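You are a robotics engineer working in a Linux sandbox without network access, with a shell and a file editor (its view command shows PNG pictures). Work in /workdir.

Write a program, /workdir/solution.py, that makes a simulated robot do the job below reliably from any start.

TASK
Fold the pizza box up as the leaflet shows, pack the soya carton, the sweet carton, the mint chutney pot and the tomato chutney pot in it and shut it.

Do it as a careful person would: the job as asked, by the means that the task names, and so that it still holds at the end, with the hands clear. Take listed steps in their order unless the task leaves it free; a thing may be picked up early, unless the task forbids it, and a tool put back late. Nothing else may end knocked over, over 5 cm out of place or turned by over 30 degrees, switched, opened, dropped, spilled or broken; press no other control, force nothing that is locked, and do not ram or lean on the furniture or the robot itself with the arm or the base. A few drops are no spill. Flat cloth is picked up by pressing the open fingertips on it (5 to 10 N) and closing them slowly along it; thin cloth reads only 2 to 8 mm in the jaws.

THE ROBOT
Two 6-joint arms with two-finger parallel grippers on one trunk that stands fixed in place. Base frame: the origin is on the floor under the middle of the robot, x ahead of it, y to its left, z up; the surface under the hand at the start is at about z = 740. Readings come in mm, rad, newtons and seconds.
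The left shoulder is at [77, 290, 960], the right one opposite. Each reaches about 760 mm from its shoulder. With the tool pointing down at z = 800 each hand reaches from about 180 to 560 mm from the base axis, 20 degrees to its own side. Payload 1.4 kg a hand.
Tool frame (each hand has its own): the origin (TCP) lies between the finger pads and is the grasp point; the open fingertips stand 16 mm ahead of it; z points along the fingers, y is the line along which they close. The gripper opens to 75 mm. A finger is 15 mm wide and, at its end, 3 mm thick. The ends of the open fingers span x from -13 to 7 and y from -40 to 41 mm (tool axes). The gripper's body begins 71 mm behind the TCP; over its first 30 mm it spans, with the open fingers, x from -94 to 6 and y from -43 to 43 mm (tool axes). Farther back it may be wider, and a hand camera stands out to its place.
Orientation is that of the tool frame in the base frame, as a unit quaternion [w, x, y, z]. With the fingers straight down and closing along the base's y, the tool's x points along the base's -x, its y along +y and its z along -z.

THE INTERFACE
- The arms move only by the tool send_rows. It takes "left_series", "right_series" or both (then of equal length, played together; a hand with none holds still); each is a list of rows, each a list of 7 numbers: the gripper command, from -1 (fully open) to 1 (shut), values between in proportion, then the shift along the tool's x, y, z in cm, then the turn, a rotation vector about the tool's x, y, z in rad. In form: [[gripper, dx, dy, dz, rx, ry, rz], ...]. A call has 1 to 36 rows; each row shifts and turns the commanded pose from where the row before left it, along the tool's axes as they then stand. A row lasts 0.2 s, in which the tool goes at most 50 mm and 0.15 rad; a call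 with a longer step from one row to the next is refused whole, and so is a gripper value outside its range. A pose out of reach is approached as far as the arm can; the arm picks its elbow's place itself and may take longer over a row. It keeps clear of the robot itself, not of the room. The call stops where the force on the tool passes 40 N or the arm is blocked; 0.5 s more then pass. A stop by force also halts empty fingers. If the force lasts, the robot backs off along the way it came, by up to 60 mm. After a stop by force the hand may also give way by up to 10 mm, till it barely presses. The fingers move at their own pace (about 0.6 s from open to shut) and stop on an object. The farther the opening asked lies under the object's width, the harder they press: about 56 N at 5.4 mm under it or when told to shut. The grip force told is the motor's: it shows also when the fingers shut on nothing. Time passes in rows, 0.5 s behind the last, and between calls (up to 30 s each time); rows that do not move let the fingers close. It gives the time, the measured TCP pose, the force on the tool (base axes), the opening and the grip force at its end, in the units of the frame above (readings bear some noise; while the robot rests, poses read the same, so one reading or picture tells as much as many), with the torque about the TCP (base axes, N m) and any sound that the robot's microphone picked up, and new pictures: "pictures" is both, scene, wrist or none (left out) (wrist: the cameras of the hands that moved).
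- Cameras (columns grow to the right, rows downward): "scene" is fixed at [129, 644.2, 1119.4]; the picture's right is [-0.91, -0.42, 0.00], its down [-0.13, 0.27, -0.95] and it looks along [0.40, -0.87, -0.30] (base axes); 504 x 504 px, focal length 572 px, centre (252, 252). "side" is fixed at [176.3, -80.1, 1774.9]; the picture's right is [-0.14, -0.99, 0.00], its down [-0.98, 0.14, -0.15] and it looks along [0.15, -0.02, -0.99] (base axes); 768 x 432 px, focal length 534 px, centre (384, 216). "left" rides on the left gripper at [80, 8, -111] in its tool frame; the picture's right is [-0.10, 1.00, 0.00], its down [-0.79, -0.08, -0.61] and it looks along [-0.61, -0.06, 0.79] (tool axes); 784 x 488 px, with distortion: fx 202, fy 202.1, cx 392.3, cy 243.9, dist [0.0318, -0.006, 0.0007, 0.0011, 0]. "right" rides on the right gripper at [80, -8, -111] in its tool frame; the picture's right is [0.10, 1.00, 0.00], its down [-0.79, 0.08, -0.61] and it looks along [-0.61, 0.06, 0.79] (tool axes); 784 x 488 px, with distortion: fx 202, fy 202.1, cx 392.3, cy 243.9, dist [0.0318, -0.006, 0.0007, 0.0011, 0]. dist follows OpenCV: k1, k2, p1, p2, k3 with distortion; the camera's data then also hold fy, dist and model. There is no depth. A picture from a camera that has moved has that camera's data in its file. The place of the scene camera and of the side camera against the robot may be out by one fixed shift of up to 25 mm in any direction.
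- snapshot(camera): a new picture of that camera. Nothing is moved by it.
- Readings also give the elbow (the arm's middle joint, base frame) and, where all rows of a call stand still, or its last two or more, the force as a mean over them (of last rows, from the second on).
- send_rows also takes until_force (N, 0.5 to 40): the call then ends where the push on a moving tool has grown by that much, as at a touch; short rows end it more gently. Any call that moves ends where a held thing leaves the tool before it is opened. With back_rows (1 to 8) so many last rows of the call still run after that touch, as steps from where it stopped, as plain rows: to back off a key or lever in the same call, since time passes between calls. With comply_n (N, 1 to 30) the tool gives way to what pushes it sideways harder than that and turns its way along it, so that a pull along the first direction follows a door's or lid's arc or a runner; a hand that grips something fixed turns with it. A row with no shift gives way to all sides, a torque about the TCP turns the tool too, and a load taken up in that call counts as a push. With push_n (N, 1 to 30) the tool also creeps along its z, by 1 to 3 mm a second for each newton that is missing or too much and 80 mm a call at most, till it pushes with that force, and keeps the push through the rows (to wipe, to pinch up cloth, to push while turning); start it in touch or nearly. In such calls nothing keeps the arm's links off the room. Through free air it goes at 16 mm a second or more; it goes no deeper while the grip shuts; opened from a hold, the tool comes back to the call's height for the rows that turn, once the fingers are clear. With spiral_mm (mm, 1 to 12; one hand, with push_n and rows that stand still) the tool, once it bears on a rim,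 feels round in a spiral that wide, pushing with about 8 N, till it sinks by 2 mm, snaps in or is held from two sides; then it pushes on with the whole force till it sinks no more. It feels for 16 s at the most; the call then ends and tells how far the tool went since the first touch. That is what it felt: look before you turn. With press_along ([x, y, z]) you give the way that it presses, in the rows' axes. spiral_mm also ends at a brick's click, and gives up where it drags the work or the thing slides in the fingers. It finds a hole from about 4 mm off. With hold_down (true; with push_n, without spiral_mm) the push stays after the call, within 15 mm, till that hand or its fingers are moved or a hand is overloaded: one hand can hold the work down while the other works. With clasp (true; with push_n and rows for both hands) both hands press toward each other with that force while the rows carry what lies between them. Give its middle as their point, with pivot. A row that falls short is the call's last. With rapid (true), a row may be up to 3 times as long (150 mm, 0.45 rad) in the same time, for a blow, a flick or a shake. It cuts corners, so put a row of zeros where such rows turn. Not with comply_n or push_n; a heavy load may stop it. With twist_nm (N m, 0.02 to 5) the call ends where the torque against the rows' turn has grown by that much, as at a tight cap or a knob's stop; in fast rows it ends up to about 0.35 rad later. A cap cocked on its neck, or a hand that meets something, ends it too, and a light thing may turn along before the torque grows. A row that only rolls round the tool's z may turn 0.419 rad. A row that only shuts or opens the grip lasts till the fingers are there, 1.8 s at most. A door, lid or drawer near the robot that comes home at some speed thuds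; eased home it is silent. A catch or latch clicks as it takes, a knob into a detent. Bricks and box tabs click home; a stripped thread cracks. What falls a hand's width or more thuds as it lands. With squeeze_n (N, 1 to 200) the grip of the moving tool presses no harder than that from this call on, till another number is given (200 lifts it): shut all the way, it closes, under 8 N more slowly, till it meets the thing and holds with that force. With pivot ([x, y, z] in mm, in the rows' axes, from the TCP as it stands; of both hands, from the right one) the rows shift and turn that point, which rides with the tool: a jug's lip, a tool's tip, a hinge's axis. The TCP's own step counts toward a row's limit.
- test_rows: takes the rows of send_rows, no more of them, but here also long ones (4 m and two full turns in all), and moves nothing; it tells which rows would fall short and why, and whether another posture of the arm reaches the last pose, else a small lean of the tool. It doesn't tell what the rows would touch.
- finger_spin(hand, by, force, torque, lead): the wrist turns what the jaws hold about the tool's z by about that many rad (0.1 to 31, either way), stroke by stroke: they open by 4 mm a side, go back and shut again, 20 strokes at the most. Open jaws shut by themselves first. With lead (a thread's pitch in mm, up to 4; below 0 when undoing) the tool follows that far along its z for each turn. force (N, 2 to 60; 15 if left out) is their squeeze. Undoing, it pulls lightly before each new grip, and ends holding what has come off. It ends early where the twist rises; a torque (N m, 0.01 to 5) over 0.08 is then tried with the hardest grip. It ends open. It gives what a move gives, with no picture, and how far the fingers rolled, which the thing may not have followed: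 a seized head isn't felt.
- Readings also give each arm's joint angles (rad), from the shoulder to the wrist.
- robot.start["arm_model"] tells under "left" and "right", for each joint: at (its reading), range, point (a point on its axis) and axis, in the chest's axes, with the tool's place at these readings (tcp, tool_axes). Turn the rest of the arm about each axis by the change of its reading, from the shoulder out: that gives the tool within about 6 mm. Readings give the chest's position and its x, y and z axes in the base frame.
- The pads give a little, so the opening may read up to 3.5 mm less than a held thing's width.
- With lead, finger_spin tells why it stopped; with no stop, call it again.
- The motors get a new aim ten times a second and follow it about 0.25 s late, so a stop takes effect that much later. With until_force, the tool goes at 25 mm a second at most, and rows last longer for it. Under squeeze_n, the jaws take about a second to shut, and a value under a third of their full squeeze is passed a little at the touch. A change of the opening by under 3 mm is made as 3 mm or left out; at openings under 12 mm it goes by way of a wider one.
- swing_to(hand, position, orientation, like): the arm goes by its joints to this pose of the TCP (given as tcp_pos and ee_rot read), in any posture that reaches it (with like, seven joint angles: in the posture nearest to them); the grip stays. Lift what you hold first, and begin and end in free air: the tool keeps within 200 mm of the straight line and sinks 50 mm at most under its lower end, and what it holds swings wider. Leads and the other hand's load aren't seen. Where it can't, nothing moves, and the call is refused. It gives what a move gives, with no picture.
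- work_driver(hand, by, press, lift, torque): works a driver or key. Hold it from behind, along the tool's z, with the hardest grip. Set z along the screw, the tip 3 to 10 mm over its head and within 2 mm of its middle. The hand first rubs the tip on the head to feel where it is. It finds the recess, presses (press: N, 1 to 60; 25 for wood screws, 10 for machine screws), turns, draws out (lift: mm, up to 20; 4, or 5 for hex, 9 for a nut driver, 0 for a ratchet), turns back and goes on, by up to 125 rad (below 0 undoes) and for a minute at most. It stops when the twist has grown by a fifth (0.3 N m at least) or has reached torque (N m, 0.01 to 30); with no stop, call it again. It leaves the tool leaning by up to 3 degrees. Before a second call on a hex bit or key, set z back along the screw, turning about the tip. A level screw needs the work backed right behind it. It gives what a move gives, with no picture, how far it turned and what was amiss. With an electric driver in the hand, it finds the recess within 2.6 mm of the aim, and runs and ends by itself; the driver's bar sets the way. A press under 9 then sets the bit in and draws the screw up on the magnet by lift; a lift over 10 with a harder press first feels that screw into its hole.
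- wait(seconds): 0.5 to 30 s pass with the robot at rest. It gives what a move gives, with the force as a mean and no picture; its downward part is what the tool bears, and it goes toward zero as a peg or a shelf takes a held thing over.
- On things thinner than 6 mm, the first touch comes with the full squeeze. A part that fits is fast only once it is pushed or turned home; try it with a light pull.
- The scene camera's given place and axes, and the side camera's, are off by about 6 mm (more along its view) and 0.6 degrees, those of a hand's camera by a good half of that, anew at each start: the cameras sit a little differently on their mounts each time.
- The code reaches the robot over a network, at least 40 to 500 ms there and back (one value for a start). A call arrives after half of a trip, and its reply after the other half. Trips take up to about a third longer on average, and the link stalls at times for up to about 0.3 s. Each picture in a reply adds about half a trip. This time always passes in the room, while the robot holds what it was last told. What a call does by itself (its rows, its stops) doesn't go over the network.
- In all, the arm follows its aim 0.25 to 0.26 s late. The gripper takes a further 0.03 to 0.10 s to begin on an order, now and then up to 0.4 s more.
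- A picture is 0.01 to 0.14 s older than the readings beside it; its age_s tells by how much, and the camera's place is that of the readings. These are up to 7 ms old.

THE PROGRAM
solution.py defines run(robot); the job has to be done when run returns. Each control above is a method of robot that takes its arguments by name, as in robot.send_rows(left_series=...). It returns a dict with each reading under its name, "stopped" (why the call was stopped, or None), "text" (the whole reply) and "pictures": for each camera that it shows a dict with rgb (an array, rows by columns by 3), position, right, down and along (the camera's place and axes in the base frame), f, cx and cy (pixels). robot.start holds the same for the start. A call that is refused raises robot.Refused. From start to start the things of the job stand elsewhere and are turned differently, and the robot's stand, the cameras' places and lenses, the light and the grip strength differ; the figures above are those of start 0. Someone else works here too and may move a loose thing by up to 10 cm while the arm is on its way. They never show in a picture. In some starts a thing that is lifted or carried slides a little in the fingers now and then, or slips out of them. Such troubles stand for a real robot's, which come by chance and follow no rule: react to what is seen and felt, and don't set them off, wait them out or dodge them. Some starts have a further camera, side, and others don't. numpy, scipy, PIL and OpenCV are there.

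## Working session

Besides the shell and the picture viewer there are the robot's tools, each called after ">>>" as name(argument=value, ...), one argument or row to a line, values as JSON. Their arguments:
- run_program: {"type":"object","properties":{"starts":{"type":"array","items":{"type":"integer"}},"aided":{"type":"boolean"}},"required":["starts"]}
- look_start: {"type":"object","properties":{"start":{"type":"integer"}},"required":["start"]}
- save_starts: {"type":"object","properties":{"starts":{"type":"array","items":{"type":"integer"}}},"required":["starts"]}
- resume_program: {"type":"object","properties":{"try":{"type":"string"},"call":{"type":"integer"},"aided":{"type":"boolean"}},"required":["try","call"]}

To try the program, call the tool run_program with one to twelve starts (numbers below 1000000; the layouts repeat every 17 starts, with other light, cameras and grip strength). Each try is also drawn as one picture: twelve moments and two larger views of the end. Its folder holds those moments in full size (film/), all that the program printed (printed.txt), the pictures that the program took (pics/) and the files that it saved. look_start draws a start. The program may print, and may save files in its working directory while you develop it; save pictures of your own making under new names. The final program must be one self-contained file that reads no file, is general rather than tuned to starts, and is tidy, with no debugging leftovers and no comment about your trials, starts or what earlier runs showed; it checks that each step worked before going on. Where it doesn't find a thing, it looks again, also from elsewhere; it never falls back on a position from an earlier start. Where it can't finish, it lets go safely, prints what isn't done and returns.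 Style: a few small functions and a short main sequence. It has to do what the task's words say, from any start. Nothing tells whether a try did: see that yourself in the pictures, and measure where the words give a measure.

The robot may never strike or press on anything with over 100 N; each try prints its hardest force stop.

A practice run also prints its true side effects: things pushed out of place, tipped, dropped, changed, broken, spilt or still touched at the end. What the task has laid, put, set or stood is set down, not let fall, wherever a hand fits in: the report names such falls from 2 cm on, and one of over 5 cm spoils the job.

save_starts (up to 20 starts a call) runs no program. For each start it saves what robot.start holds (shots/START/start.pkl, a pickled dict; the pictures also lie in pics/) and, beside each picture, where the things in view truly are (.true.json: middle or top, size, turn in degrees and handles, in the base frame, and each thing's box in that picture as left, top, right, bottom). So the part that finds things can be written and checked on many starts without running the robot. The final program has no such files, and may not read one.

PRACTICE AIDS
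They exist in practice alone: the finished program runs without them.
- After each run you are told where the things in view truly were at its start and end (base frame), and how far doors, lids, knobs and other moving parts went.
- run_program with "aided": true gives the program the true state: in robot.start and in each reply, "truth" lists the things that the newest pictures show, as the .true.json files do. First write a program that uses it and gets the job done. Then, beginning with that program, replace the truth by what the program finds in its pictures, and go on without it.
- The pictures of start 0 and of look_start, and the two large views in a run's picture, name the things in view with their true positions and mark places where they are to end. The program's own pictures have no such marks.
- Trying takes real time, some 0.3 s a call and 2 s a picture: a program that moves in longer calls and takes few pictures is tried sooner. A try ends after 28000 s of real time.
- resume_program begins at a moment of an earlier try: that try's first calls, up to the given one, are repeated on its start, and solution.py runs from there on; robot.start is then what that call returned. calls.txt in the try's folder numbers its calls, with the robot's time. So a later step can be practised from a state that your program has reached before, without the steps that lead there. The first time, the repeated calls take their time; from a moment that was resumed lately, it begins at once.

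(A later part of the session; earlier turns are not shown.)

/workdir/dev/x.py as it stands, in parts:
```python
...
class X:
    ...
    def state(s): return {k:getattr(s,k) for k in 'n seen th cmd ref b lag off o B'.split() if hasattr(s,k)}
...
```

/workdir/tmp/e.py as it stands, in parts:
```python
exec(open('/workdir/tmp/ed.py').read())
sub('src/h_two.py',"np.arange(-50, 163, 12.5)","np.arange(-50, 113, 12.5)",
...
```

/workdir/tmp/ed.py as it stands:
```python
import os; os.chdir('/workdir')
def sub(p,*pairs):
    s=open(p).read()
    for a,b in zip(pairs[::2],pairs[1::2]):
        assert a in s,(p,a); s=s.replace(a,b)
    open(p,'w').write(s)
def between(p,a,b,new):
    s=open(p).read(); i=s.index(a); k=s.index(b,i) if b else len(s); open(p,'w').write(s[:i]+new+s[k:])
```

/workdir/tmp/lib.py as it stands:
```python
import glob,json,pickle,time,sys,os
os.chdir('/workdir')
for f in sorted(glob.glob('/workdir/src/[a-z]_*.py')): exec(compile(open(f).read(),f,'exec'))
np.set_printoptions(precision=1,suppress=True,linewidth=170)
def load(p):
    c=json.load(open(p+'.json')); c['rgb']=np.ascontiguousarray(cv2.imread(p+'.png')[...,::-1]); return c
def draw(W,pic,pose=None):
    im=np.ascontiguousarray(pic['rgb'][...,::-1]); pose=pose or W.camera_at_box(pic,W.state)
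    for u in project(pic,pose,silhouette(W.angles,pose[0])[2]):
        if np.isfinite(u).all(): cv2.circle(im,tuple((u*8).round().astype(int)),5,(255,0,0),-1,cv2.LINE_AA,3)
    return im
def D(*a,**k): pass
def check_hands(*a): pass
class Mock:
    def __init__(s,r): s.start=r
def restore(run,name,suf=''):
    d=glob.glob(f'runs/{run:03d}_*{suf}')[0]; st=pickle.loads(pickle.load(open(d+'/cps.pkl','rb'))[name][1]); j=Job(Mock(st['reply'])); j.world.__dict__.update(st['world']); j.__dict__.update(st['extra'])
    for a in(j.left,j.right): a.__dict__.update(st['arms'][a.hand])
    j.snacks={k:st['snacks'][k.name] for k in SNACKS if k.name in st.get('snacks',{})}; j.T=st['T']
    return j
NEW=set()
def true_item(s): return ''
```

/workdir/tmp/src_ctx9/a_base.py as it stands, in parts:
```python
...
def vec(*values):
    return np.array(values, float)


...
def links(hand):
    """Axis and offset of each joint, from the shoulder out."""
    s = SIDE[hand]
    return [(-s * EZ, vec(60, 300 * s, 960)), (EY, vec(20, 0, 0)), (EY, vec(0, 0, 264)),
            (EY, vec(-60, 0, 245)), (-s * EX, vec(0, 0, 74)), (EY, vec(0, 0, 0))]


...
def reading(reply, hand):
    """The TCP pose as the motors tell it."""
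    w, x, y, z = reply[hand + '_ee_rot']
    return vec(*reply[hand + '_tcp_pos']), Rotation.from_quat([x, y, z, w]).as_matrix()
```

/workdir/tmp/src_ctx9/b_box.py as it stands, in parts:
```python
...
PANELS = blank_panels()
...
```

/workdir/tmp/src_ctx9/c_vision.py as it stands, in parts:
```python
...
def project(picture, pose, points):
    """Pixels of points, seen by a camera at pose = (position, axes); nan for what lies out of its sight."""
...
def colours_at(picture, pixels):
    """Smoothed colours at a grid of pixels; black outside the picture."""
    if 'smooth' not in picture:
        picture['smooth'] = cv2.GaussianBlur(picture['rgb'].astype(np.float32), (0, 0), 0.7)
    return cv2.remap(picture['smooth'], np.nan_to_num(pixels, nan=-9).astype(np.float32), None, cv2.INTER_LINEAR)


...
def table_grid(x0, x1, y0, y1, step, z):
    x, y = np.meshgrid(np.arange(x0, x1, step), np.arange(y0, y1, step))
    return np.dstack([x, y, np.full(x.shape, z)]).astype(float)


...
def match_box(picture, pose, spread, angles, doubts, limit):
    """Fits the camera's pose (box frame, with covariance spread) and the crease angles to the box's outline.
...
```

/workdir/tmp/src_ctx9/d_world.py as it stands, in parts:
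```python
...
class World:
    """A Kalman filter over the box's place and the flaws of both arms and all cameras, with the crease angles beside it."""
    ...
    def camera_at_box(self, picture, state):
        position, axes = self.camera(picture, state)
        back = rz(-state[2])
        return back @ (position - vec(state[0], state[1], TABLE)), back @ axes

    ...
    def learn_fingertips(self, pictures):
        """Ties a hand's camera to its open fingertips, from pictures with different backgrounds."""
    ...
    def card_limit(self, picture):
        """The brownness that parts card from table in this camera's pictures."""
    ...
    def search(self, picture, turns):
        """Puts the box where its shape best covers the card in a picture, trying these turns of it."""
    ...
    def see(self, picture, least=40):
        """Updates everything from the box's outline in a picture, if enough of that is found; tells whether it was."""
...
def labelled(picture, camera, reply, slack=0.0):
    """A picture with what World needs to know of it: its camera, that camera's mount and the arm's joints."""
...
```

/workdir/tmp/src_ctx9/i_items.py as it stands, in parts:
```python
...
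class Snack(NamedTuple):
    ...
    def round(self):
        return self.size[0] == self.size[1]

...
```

>>> run_program(
  starts=[8,14,15],
  aided=true,
)

```text
start 8: the program ran to its end; ended at 224 s after 94 calls; force stops 0; side effects: checked towel was pushed out of place; picture: runs/081_start8/film.png
truly, at the start (base frame, mm): pizza box middle [426.0, -42.0, 742.0], turned -135.0 degrees; soya carton middle [509.0, 363.0, 764.0], turned -18.0 degrees; pizza box inside top [427.0, -44.0, 743.0], turned -135.0 degrees; sweet carton middle [534.0, 438.0, 760.0], turned -18.0 degrees; mint chutney pot middle [461.0, 218.0, 763.0], turned -19.0 degrees; tomato chutney pot middle [484.0, 289.0, 763.0], turned -18.0 degrees; pizza box right front ear middle [264.0, -39.0, 742.0], turned to 0.0 degrees (shut 90.0, open 0.0); pizza box front wall middle [343.0, 40.0, 742.0], turned to 0.0 degrees (shut 90.0, open 0.0); pizza box wall top middle [323.0, 60.0, 742.0], turned to 0.0 degrees (shut 90.0, open 0.0); pizza box inner wall middle [303.0, 80.0, 742.0], turned to 0.0 degrees (shut 90.0, open 0.0); pizza box right side middle [347.0, -122.0, 741.0], turned to 0.0 degrees (shut 90.0, open 0.0); pizza box left front ear middle [421.0, 119.0, 742.0], turned to 0.0 degrees (shut 90.0, open 0.0); pizza box left side middle [504.0, 37.0, 742.0], turned to -0.0 degrees (shut 90.0, open 0.0); pizza box right back ear middle [429.0, -203.0, 742.0], turned to 0.1 degrees (shut 90.0, open 0.0); snack board middle [497.0, 327.0, 744.0], turned -18.0 degrees; pizza box back wall middle [508.0, -125.0, 742.0], turned to 0.1 degrees (shut 90.0, open 0.0)
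truly, at the end (base frame, mm): pizza box middle [376.0, -176.0, 742.0], turned -163.0 degrees; soya carton middle [509.0, 363.0, 764.0], turned -18.0 degrees; pizza box inside top [376.0, -178.0, 743.0], turned -163.0 degrees; sweet carton middle [534.0, 438.0, 760.0], turned -18.0 degrees; mint chutney pot middle [461.0, 218.0, 763.0], turned -19.0 degrees; tomato chutney pot middle [484.0, 289.0, 763.0], turned -18.0 degrees; pizza box right lid wing middle [347.0, -427.0, 743.0], turned to -0.3 degrees (shut 90.0, open 0.0); pizza box right back ear middle [303.0, -320.0, 742.0], turned to 0.7 degrees (shut 90.0, open 0.0); pizza box lid middle [443.0, -394.0, 743.0], turned to 0.5 degrees (shut 90.0, open 0.0); pizza box back wall middle [410.0, -288.0, 742.0], turned to 0.1 degrees (shut 90.0, open 0.0); pizza box right side middle [269.0, -209.0, 742.0], turned to 0.0 degrees (shut 90.0, open 0.0); pizza box lid flap middle [474.0, -497.0, 744.0], turned to -0.0 degrees (shut 90.0, open 0.0); snack board middle [497.0, 327.0, 744.0], turned -18.0 degrees; pizza box left lid wing middle [541.0, -368.0, 743.0], turned to -0.1 degrees (shut 90.0, open 0.0); pizza box left back ear middle [516.0, -255.0, 742.0], turned to 0.0 degrees (shut 90.0, open 0.0); pizza box right front ear middle [235.0, -97.0, 742.0], turned to 1.2 degrees (shut 90.0, open 0.0)
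truly, parts that move: pizza box right front ear turns from 90 (shut) to 0 (open) degrees: 0 at the start, 0 to 1.2 on the way, 1.2 at the end; pizza box front wall turns from 90 (shut) to 0 (open) degrees: 0 at the start, 0 to 0 on the way, 0 at the end; pizza box wall top turns from 90 (shut) to 0 (open) degrees: 0 at the start, 0 to 0 on the way, -0 at the end; pizza box inner wall turns from 90 (shut) to 0 (open) degrees: 0 at the start, 0 to 0 on the way, 0 at the end; pizza box right side turns from 90 (shut) to 0 (open) degrees: 0 at the start, 0 to 0 on the way, 0 at the end; pizza box left front ear turns from 90 (shut) to 0 (open) degrees: 0 at the start, 0 to 0.3 on the way, 0.3 at the end; pizza box left side turns from 90 (shut) to 0 (open) degrees: -0 at the start, -0 to -0 on the way, -0 at the end; pizza box right back ear turns from 90 (shut) to 0 (open) degrees: 0.1 at the start, 0 to 0.7 on the way, 0.7 at the end

start 14: the program ran to its end; ended at 140 s after 51 calls; force stops 0; side effects: checked towel was pushed out of place; picture: runs/081_start14/film.png
truly, at the start (base frame, mm): pizza box middle [427.0, -91.0, 742.0], turned -151.0 degrees; soya carton middle [456.0, 227.0, 764.0], turned -108.0 degrees; pizza box inside top [427.0, -92.0, 743.0], turned -151.0 degrees; sweet carton middle [531.0, 202.0, 760.0], turned -108.0 degrees; mint chutney pot middle [310.0, 275.0, 763.0], turned -108.0 degrees; tomato chutney pot middle [382.0, 252.0, 763.0], turned -108.0 degrees; pizza box right front ear middle [272.0, -43.0, 742.0], turned to 0.0 degrees (shut 90.0, open 0.0); snack board middle [420.0, 239.0, 744.0], turned -108.0 degrees; pizza box right side middle [329.0, -146.0, 742.0], turned to 0.1 degrees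 (shut 90.0, open 0.0); pizza box front wall middle [369.0, 11.0, 742.0], turned to -0.0 degrees (shut 90.0, open 0.0); pizza box wall top middle [355.0, 36.0, 742.0], turned to 0.0 degrees (shut 90.0, open 0.0); pizza box inner wall middle [342.0, 60.0, 742.0], turned to 0.0 degrees (shut 90.0, open 0.0); pizza box right back ear middle [386.0, -247.0, 742.0], turned to -0.0 degrees (shut 90.0, open 0.0); pizza box left front ear middle [466.0, 66.0, 742.0], turned to -0.0 degrees (shut 90.0, open 0.0); pizza box back wall middle [484.0, -193.0, 742.0], turned to 0.6 degrees (shut 90.0, open 0.0); pizza box left side middle [524.0, -36.0, 742.0], turned to -0.0 degrees (shut 90.0, open 0.0)
truly, at the end (base frame, mm): pizza box middle [403.0, -183.0, 742.0], turned -175.0 degrees; soya carton middle [456.0, 227.0, 764.0], turned -108.0 degrees; pizza box inside top [403.0, -185.0, 743.0], turned -175.0 degrees; sweet carton middle [531.0, 202.0, 760.0], turned -108.0 degrees; mint chutney pot middle [310.0, 275.0, 763.0], turned -108.0 degrees; tomato chutney pot middle [382.0, 252.0, 763.0], turned -108.0 degrees; pizza box right lid wing middle [323.0, -423.0, 742.0], turned to -0.0 degrees (shut 90.0, open 0.0); pizza box right back ear middle [302.0, -309.0, 742.0], turned to 1.0 degrees (shut 90.0, open 0.0); pizza box lid middle [424.0, -410.0, 742.0], turned to 0.2 degrees (shut 90.0, open 0.0); pizza box lid flap middle [433.0, -517.0, 743.0], turned to -0.0 degrees (shut 90.0, open 0.0); pizza box back wall middle [414.0, -299.0, 742.0], turned to 0.1 degrees (shut 90.0, open 0.0); pizza box right side middle [292.0, -193.0, 742.0], turned to 0.4 degrees (shut 90.0, open 0.0); snack board middle [420.0, 239.0, 744.0], turned -108.0 degrees; pizza box left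 lid wing middle [525.0, -404.0, 743.0], turned to 0.9 degrees (shut 90.0, open 0.0); pizza box left back ear middle [525.0, -289.0, 742.0], turned to 0.0 degrees (shut 90.0, open 0.0); towel middle [589.0, -391.0, 760.0], its own corners [[670.0, -352.0, 743.0], [652.0, -448.0, 741.0], [627.0, -468.0, 743.0], [563.0, -257.0, 741.0]], 26% lying open
truly, parts that move: pizza box right front ear turns from 90 (shut) to 0 (open) degrees: 0 at the start, 0 to 0.1 on the way, 0.1 at the end; pizza box right side turns from 90 (shut) to 0 (open) degrees: 0.1 at the start, 0.1 to 0.4 on the way, 0.4 at the end; pizza box front wall turns from 90 (shut) to 0 (open) degrees: -0 at the start, -0 to 0.1 on the way, 0 at the end; pizza box wall top turns from 90 (shut) to 0 (open) degrees: 0 at the start, -0.1 to 0 on the way, -0.1 at the end; pizza box inner wall turns from 90 (shut) to 0 (open) degrees: 0 at the start, 0 to 0.1 on the way, 0.1 at the end; pizza box right back ear turns from 90 (shut) to 0 (open) degrees: -0 at the start, -0 to 1 on the way, 1 at the end; pizza box left front ear turns from 90 (shut) to 0 (open) degrees: -0 at the start, -0 to 0.1 on the way, 0.1 at the end; pizza box back wall turns from 90 (shut) to 0 (open) degrees: 0.6 at the start, 0.1 to 0.6 on the way, 0.1 at the end

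start 15: the program ran to its end; ended at 235 s after 90 calls; force stops 0; side effects: none; picture: runs/081_start15/film.png
truly, at the start (base frame, mm): pizza box middle [478.0, -81.0, 742.0], turned -168.0 degrees; soya carton middle [466.0, 235.0, 764.0], turned -86.0 degrees; pizza box inside top [479.0, -83.0, 743.0], turned -168.0 degrees; sweet carton middle [545.0, 240.0, 760.0], turned -86.0 degrees; mint chutney pot middle [314.0, 224.0, 763.0], turned -86.0 degrees; tomato chutney pot middle [389.0, 229.0, 763.0], turned -86.0 degrees; snack board middle [429.0, 232.0, 744.0], turned -86.0 degrees; pizza box right side middle [369.0, -104.0, 742.0], turned to 0.1 degrees (shut 90.0, open 0.0); pizza box right front ear middle [345.0, 11.0, 742.0], turned to 0.0 degrees (shut 90.0, open 0.0); pizza box right back ear middle [393.0, -218.0, 742.0], turned to -0.0 degrees (shut 90.0, open 0.0); pizza box inner wall middle [443.0, 88.0, 742.0], turned to -0.0 degrees (shut 90.0, open 0.0); pizza box front wall middle [454.0, 33.0, 742.0], turned to -0.0 degrees (shut 90.0, open 0.0); pizza box wall top middle [448.0, 61.0, 742.0], turned to -0.0 degrees (shut 90.0, open 0.0); pizza box back wall middle [503.0, -195.0, 742.0], turned to 0.1 degrees (shut 90.0, open 0.0); pizza box right lid wing middle [427.0, -328.0, 742.0], turned to -0.0 degrees (shut 90.0, open 0.0); pizza box left side middle [588.0, -58.0, 742.0], turned to -0.0 degrees (shut 90.0, open 0.0)
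truly, at the end (base frame, mm): pizza box middle [249.0, -252.0, 742.0], turned -160.0 degrees; soya carton middle [466.0, 235.0, 764.0], turned -86.0 degrees; pizza box inside top [250.0, -254.0, 743.0], turned -160.0 degrees; sweet carton middle [545.0, 240.0, 760.0], turned -86.0 degrees; mint chutney pot middle [314.0, 224.0, 763.0], turned -86.0 degrees; tomato chutney pot middle [389.0, 229.0, 763.0], turned -86.0 degrees; pizza box lid flap middle [363.0, -567.0, 741.0], turned to -0.0 degrees (shut 90.0, open 0.0); pizza box right lid wing middle [232.0, -504.0, 742.0], turned to 0.0 degrees (shut 90.0, open 0.0); pizza box lid middle [326.0, -467.0, 742.0], turned to 0.0 degrees (shut 90.0, open 0.0); pizza box left lid wing middle [423.0, -436.0, 742.0], turned to 0.3 degrees (shut 90.0, open 0.0); pizza box right back ear middle [184.0, -399.0, 742.0], turned to 0.0 degrees (shut 90.0, open 0.0); pizza box back wall middle [289.0, -362.0, 741.0], turned to 0.0 degrees (shut 90.0, open 0.0); pizza box left back ear middle [393.0, -324.0, 742.0], turned to 0.1 degrees (shut 90.0, open 0.0); snack board middle [429.0, 232.0, 744.0], turned -86.0 degrees; pizza box right side middle [144.0, -290.0, 742.0], turned to 0.1 degrees (shut 90.0, open 0.0); pizza box left side middle [354.0, -214.0, 742.0], turned to 0.0 degrees (shut 90.0, open 0.0)
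truly, parts that move: pizza box right side turns from 90 (shut) to 0 (open) degrees: 0.1 at the start, 0.1 to 0.1 on the way, 0.1 at the end; pizza box right front ear turns from 90 (shut) to 0 (open) degrees: 0 at the start, 0 to 0 on the way, 0 at the end; pizza box right back ear turns from 90 (shut) to 0 (open) degrees: -0 at the start, -0 to -0 on the way, 0 at the end; pizza box inner wall turns from 90 (shut) to 0 (open) degrees: -0 at the start, -0 to -0 on the way, 0 at the end; pizza box front wall turns from 90 (shut) to 0 (open) degrees: -0 at the start, -0 to -0 on the way, -0 at the end; pizza box wall top turns from 90 (shut) to 0 (open) degrees: -0 at the start, -0 to -0 on the way, 0 at the end; pizza box back wall turns from 90 (shut) to 0 (open) degrees: 0.1 at the start, 0 to 0.6 on the way, 0 at the end; pizza box right lid wing turns from 90 (shut) to 0 (open) degrees: -0 at the start, -0 to -0 on the way, 0 at the end
```

```bash
cd /workdir; X=xxx ./sm 81
```

```text
081_start14
10 shove [-106 153] -120 140 [398 -148 181] @427,-91,209|17 shoved [10 21 -0] @396,-160,196|20 L be+=1 w-=1|20 shove [-106 153] -125 35 [377 -176 187]|26 shoved [-6 -4 0] @372,-171,189|29 L|29 shove [90 -151] -9 45 [384 -191 181]|33 shoved [4 -1 1] @404,-182,185|36 L|51 ==0 t140|51 end t=140|
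081_start15
16 shove [106 153] 176 140 [434 -239 46] @478,-81,192|20 shoved [10 16 11] @392,-129,206|23 L w-=1|23 shove [106 153] 180 140 [382 -260 58]|31 shoved [11 15 10] @318,-157,216|34 L|34 shove [106 153] 179 140 [345 -272 66]|38 shoved [19 7 10] @228,-179,224|41 blind 42 [312 -308 43]|41 MISHAP the box is out of sight|57 shove [-106 153] -95 140 [221 -239 197]|62 shoved [-2 -3 0] @249,-252,200|65 L|65 shove [83 313] 16 140 [232 -254 223]| ## 66 the right forearm leant on something, up to 50 N :| ## stopped 66 row 17 (right hand): the arm was blocked; the commanded pose is now the measure|66 MISHAP the right hand stopped in row 17 (right hand): the arm was blocked; the commanded pose is now the me| ## 71 the right forearm leant on something, up to 6 N :|82 shove [83 313] 16 140 [229 -250 223]| ## 83 the right forearm leant on something, up to 15 N :| ## 84 the right forearm leant on something, up to 41 N :| ## 84 hardest press of base, trunk or arm so far : 39 N| ## stopped 84 row 4 (right hand): the arm was blocked (forearm on something outs); the com|84 MISHAP the right hand stopped in row 4 (right hand): the arm was blocked (forearm on something outs); the c| ## 85 the right forearm leant on something, up to 6 N :| ## 85 hardest press of base, trunk or arm so far : 39 N| ## 86 the right forearm leant on something, up to 5 N :| ## 86 hardest press of base, trunk or arm so far : 39 N| ## 87 the right forearm leant on something, up to 6 N :| ## 87 hardest press of base, trunk or arm so far : 39 N| ## 88 the right forearm leant on something, up to 12 N :| ## 88 hardest press of base, trunk or arm so far : 39 N| ## 89 the right forearm leant on something, up to 11 N :| ## 89 hardest press of base, trunk or arm so far : 39 N| ## 90 the right forearm leant on something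, up to 14 N :| ## 90 hardest press of base, trunk or arm so far : 39 N| ## stopped 90 row 2 (right hand): the arm was blocked; the commanded pose is now the measured|EXC Stopped('the right hand stopped in row 2 (right hand): the arm was blocked; the commanded pose is now the |90 end t=235|
081_start8
10 shove [-106 153] -113 140 [402 -105 196] @426,-42,225|16 shoved [14 24 0] lid=1 @392,-148,225|19 L|19 shove [-106 153] -114 140 [366 -208 196]|27 shoved [9 14 -0] @356,-263,225|30 L|30 shove [106 153] 127 110 [332 -183 204]|34 shoved [-2 -6 -0] @330,-173,212|37 L @329,-171,212|37 shove [-90 -151] -45 75 [348 -229 200]|42 shoved [-2 -7 -1] @364,-233,207|45 L @365,-238,207|45 shove [106 153] 109 80 [365 -180 192]|52 shoved [-5 8 -1] @365,-160,197|55 L|55 shove [90 -151] 13 60 [394 -173 184]|61 shoved [-48 -17 -1] @371,-165,196|64 L|64 shove [90 -151] 12 50 [394 -177 185]|68 shoved [-46 -16 -4] @375,-170,196|71 L fe+=1|71 shove [90 -151] 21 50 [393 -178 185]|76 shoved [-45 -21 -3] @377,-175,197|79 L|94 ==0 t224|94 end t=224|
```

```bash
cd /workdir && cat > tmp/replay.py <<'E'
exec(open('/workdir/tmp/lib.py').read())
def pics(run,start,hand):
    d=f'runs/{run:03d}_start{start}'; L={e['n']:e for e in pickle.load(open(d+'/log.pkl','rb'))}; o=[]
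    for f in sorted(glob.glob(d+f'/pics/*_{hand}.png')):
        n=int(os.path.basename(f)[:-len(hand)-5]); k=n
        if n==0 or n not in L: continue
        while hand+'_tcp_pos' not in L[k]['r']: k-=1
        o.append(dict(labelled(load(f[:-4]),hand,L[k]['r'],L[k]['cmd'][hand][3]),n=n,fn=L[n]['fn']))
    return o
def surveyed(P,turns=np.arange(110,251,6.)):
    W=World(); W.learn_fingertips(P); W.search(P[0],turns); print([W.see(p,80) for p in P],W.state[:3]); return W
E
cat > tmp/q.py <<'E'
exec(open('/workdir/tmp/replay.py').read())
rows=[]
for run,s in((81,8),(81,14),(81,15),(78,4)):
    P=pics(run,s,'right')[:6]; W=surveyed(P); g=table_grid(-260,-40,60,400,1.2,3); r=[]
    for p in P:
        im=np.ascontiguousarray(colours_at(p,project(p,W.camera_at_box(p,W.state),g))[...,::-1].astype(np.uint8))
        for pan in PANELS.values(): cv2.polylines(im,[((pan.outline-(-260,60))/1.2).astype(np.int32)],True,(255,0,0),1)
        r.append(im.transpose(1,0,2))
    rows.append(np.hstack(r))
cv2.imwrite('tmp/a.png',np.vstack(rows))
E
python3 tmp/q.py
```

```text
[True, False, False, True, True, False] [375.6 -37.  228. ]
[True, True, True, True, True, True] [424.3 -91.  208.2]
[True, True, True, True, True, True] [475.  -38.7 194.6]
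[True, True, True, True, True, True] [ 400.5 -153.8  188. ]
```

View /workdir/tmp/a.png

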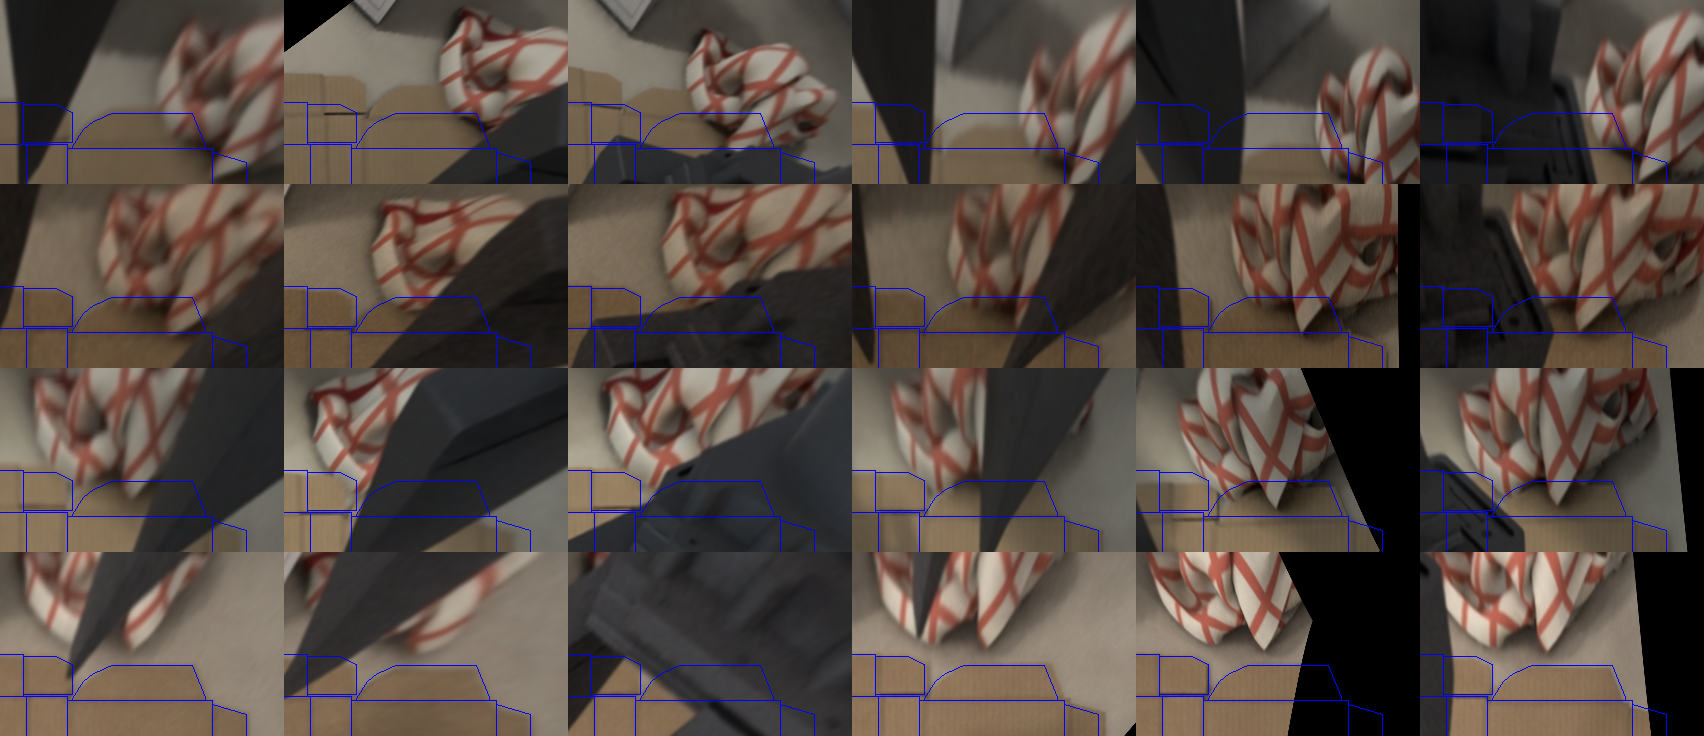

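```bash
cd /workdir && cat > tmp/q.py <<'E'
exec(open('/workdir/tmp/replay.py').read())
for run,s in((81,8),(75,8),(81,14),(81,15),(78,4),(78,0),(77,3),(77,5),(77,12),(71,1),(73,6)):
    P=[p for p in pics(run,s,'right') if 'survey' in p['fn']][:6]
    W=World(); W.learn_fingertips(P); W.search(P[0],np.arange(110,251,6.)); o=[W.state[:3].round()]
    for p in P: W.see(p,80); o.append(sum(W.support.values()))
    o.append('|')
    for p in P:
        g=W.camera_at_box(p,W.state); ch,_,sup=match_box(p,g,np.diag(vec(3,3,3,.01,.01,.01)**2),W.angles,W.doubts,W.card_limit(p)); o.append(sum(sup.values()))
    print(run,s,*o,W.state[:3].round(),np.degrees(np.einsum('ij,ij->i',W.state[45:81].reshape(6,6)[:,3:],[a for a,_ in links('right')])),'%.2f'%W.limits['right'])
E
time python3 tmp/q.py
```

```text
81 8 [436. -40. 224.] 215 130 144 4 | 214 130 153 12 [424. -43. 224.] [-0.6  1.4  1.5 -0.3  0.8 -0.5] 0.28
75 8 [436. -44. 224.] 211 132 145 3 | 210 132 146 2 [425. -44. 224.] [-0.7  1.4  1.5 -0.3  0.8 -0.4] 0.28
81 14 [428. -92. 212.] 222 166 154 6 7 | 223 168 152 24 15 [421. -84. 211.] [-0.7  0.2  0.2  0.2  0.4 -0.4] 0.42
81 15 [500. -60. 188.] 237 169 156 231 167 125 | 237 168 156 235 177 123 [475. -39. 195.] [ 6.4  2.6 -3.2  4.6  0.7  1.1] 0.24
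78 4 [ 408. -172.  188.] 271 189 121 168 54 80 | 269 188 127 191 116 118 [ 441. -156.  186.] [-1.7  6.1 -5.5 -1.8  0.7 -4.6] 0.32
78 0 [ 364. -164.  194.] 211 178 147 147 23 20 | 211 178 144 150 25 22 [ 358. -200.  191.] [-2.2 -3.9  6.2 -1.4  0.6  6. ] 0.24
77 3 [ 396. -184.  194.] 258 175 114 181 17 93 | 259 174 113 181 103 171 [ 388. -163.  190.] [ 1.5 -4.6  4.  -0.5  2.1  3.5] 0.36
77 5 [ 368. -116.  170.] 183 184 189 8 | 183 182 192 9 [ 361. -127.  172.] [-0.1  1.4 -2.1  1.2  0.6  0.2] 0.32
77 12 [ 516. -144.  158.] 256 203 164 209 3 | 256 203 165 211 8 [507. -74. 169.] [ 7.3  1.9 -2.   0.8  1.   0.1] 0.40Traceback (most recent call last):
  File "/workdir/tmp/q.py", line 3, in <module>
    P=[p for p in pics(run,s,'right') if 'survey' in p['fn']][:6]
                  ~~~~^^^^^^^^^^^^^^^
  File "<string>", line 3, in pics
FileNotFoundError: [Errno 2] No such file or directory: 'runs/071_start1/log.pkl'

real	1m18.324s
user	1m20.422s
sys	0m0.508s
```

```bash
cd /workdir && python3 - <<'E'
exec(open('/workdir/tmp/ed.py').read())
between('tmp/replay.py',"def pics","def surveyed",'''def pics(run,start,hand,count=999):
    d=f'runs/{run:03d}_start{start}'; L=[e for e in pickle.load(open(d+'/log.pkl','rb')) if hand+'_tcp_pos' in e['r']]; o=[]; fs=sorted(glob.glob(d+f'/pics/*_{hand}.png'),key=lambda f:int(os.path.basename(f).split('_')[0]))
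    st=pickle.load(open(f'shots/{start%17}/start.pkl','rb')); m=labelled(st['pictures'][hand],hand,st)['mount'][0]; C=np.array([p+R@m for p,R in(reading(e['r'],hand) for e in L)]); k=1
    for f in [f for f in fs if '/000_' not in f][:count]:
        p=load(f[:-4]); dd=np.linalg.norm(C[k:]-p['position'],axis=1); k+=np.flatnonzero(dd<dd.min()+.15)[0]; e=L[k]
        o.append(dict(labelled(p,hand,e['r'],e['cmd'][hand][3]),n=e['n'],fn=e['fn'],box=e['box'],miss=dd.min()))
    return o
''')
sub('tmp/q.py',"[p for p in pics(run,s,'right') if 'survey' in p['fn']][:6]","pics(run,s,'right',6)",",(71,1),(73,6)","","o.append('|')","o+=[[p['n'] for p in P][::5],'|']")
E
time python3 tmp/q.py
```

```text
81 8 [440. -40. 224.] 214 131 151 206 187 92 [5, 10] | 215 131 153 208 193 94 [421. -51. 223.] [-2.  -0.4  0.9  1.2 -2.3 -1.8] 0.28
75 8 [444. -40. 224.] 211 131 151 208 189 93 [5, 10] | 211 133 146 210 191 94 [421. -51. 223.] [-2.  -0.4  0.8  1.3 -2.3 -1.7] 0.28
81 14 [432. -84. 212.] 223 168 152 224 170 106 [5, 10] | 221 167 152 227 169 107 [412. -92. 209.] [-0.5 -1.4  0.4  3.1 -0.8  2. ] 0.42
81 15 [500. -44. 188.] 237 169 156 233 178 122 [5, 10] | 237 168 156 235 176 122 [454. -83. 191.] [-0.5 -1.3  2.1  4.1 -1.1 -1.9] 0.24
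78 4 [ 408. -168.  188.] 269 189 128 160 159 108 [5, 10] | 271 188 126 168 158 107 [ 409. -172.  184.] [ 0.1 -1.3  0.5  0.8  1.   2.8] 0.32
78 0 [ 368. -164.  194.] 211 178 148 150 167 145 [5, 10] | 209 178 144 149 166 146 [ 368. -188.  202.] [-0.7 -1.1  0.   0.1  0.4 -5.1] 0.24
77 3 [ 404. -192.  194.] 259 174 112 181 172 133 [5, 10] | 258 174 113 179 173 135 [ 417. -176.  193.] [-1.4 -1.1  0.5 -1.7 -2.4 -1.5] 0.36
77 5 [ 372. -108.  170.] 183 182 193 146 173 118 [5, 10] | 183 184 192 149 174 119 [ 346. -132.  170.] [-0.3 -0.9  0.5  2.8  1.5  1.6] 0.32
77 12 [ 524. -140.  158.] 256 204 166 209 194 167 [5, 10] | 256 203 165 210 194 167 [ 512. -149.  161.] [-1.8 -0.8  1.   0.2 -0.4 -1.6] 0.40
real	1m15.385s
user	1m19.501s
sys	0m0.281s
```

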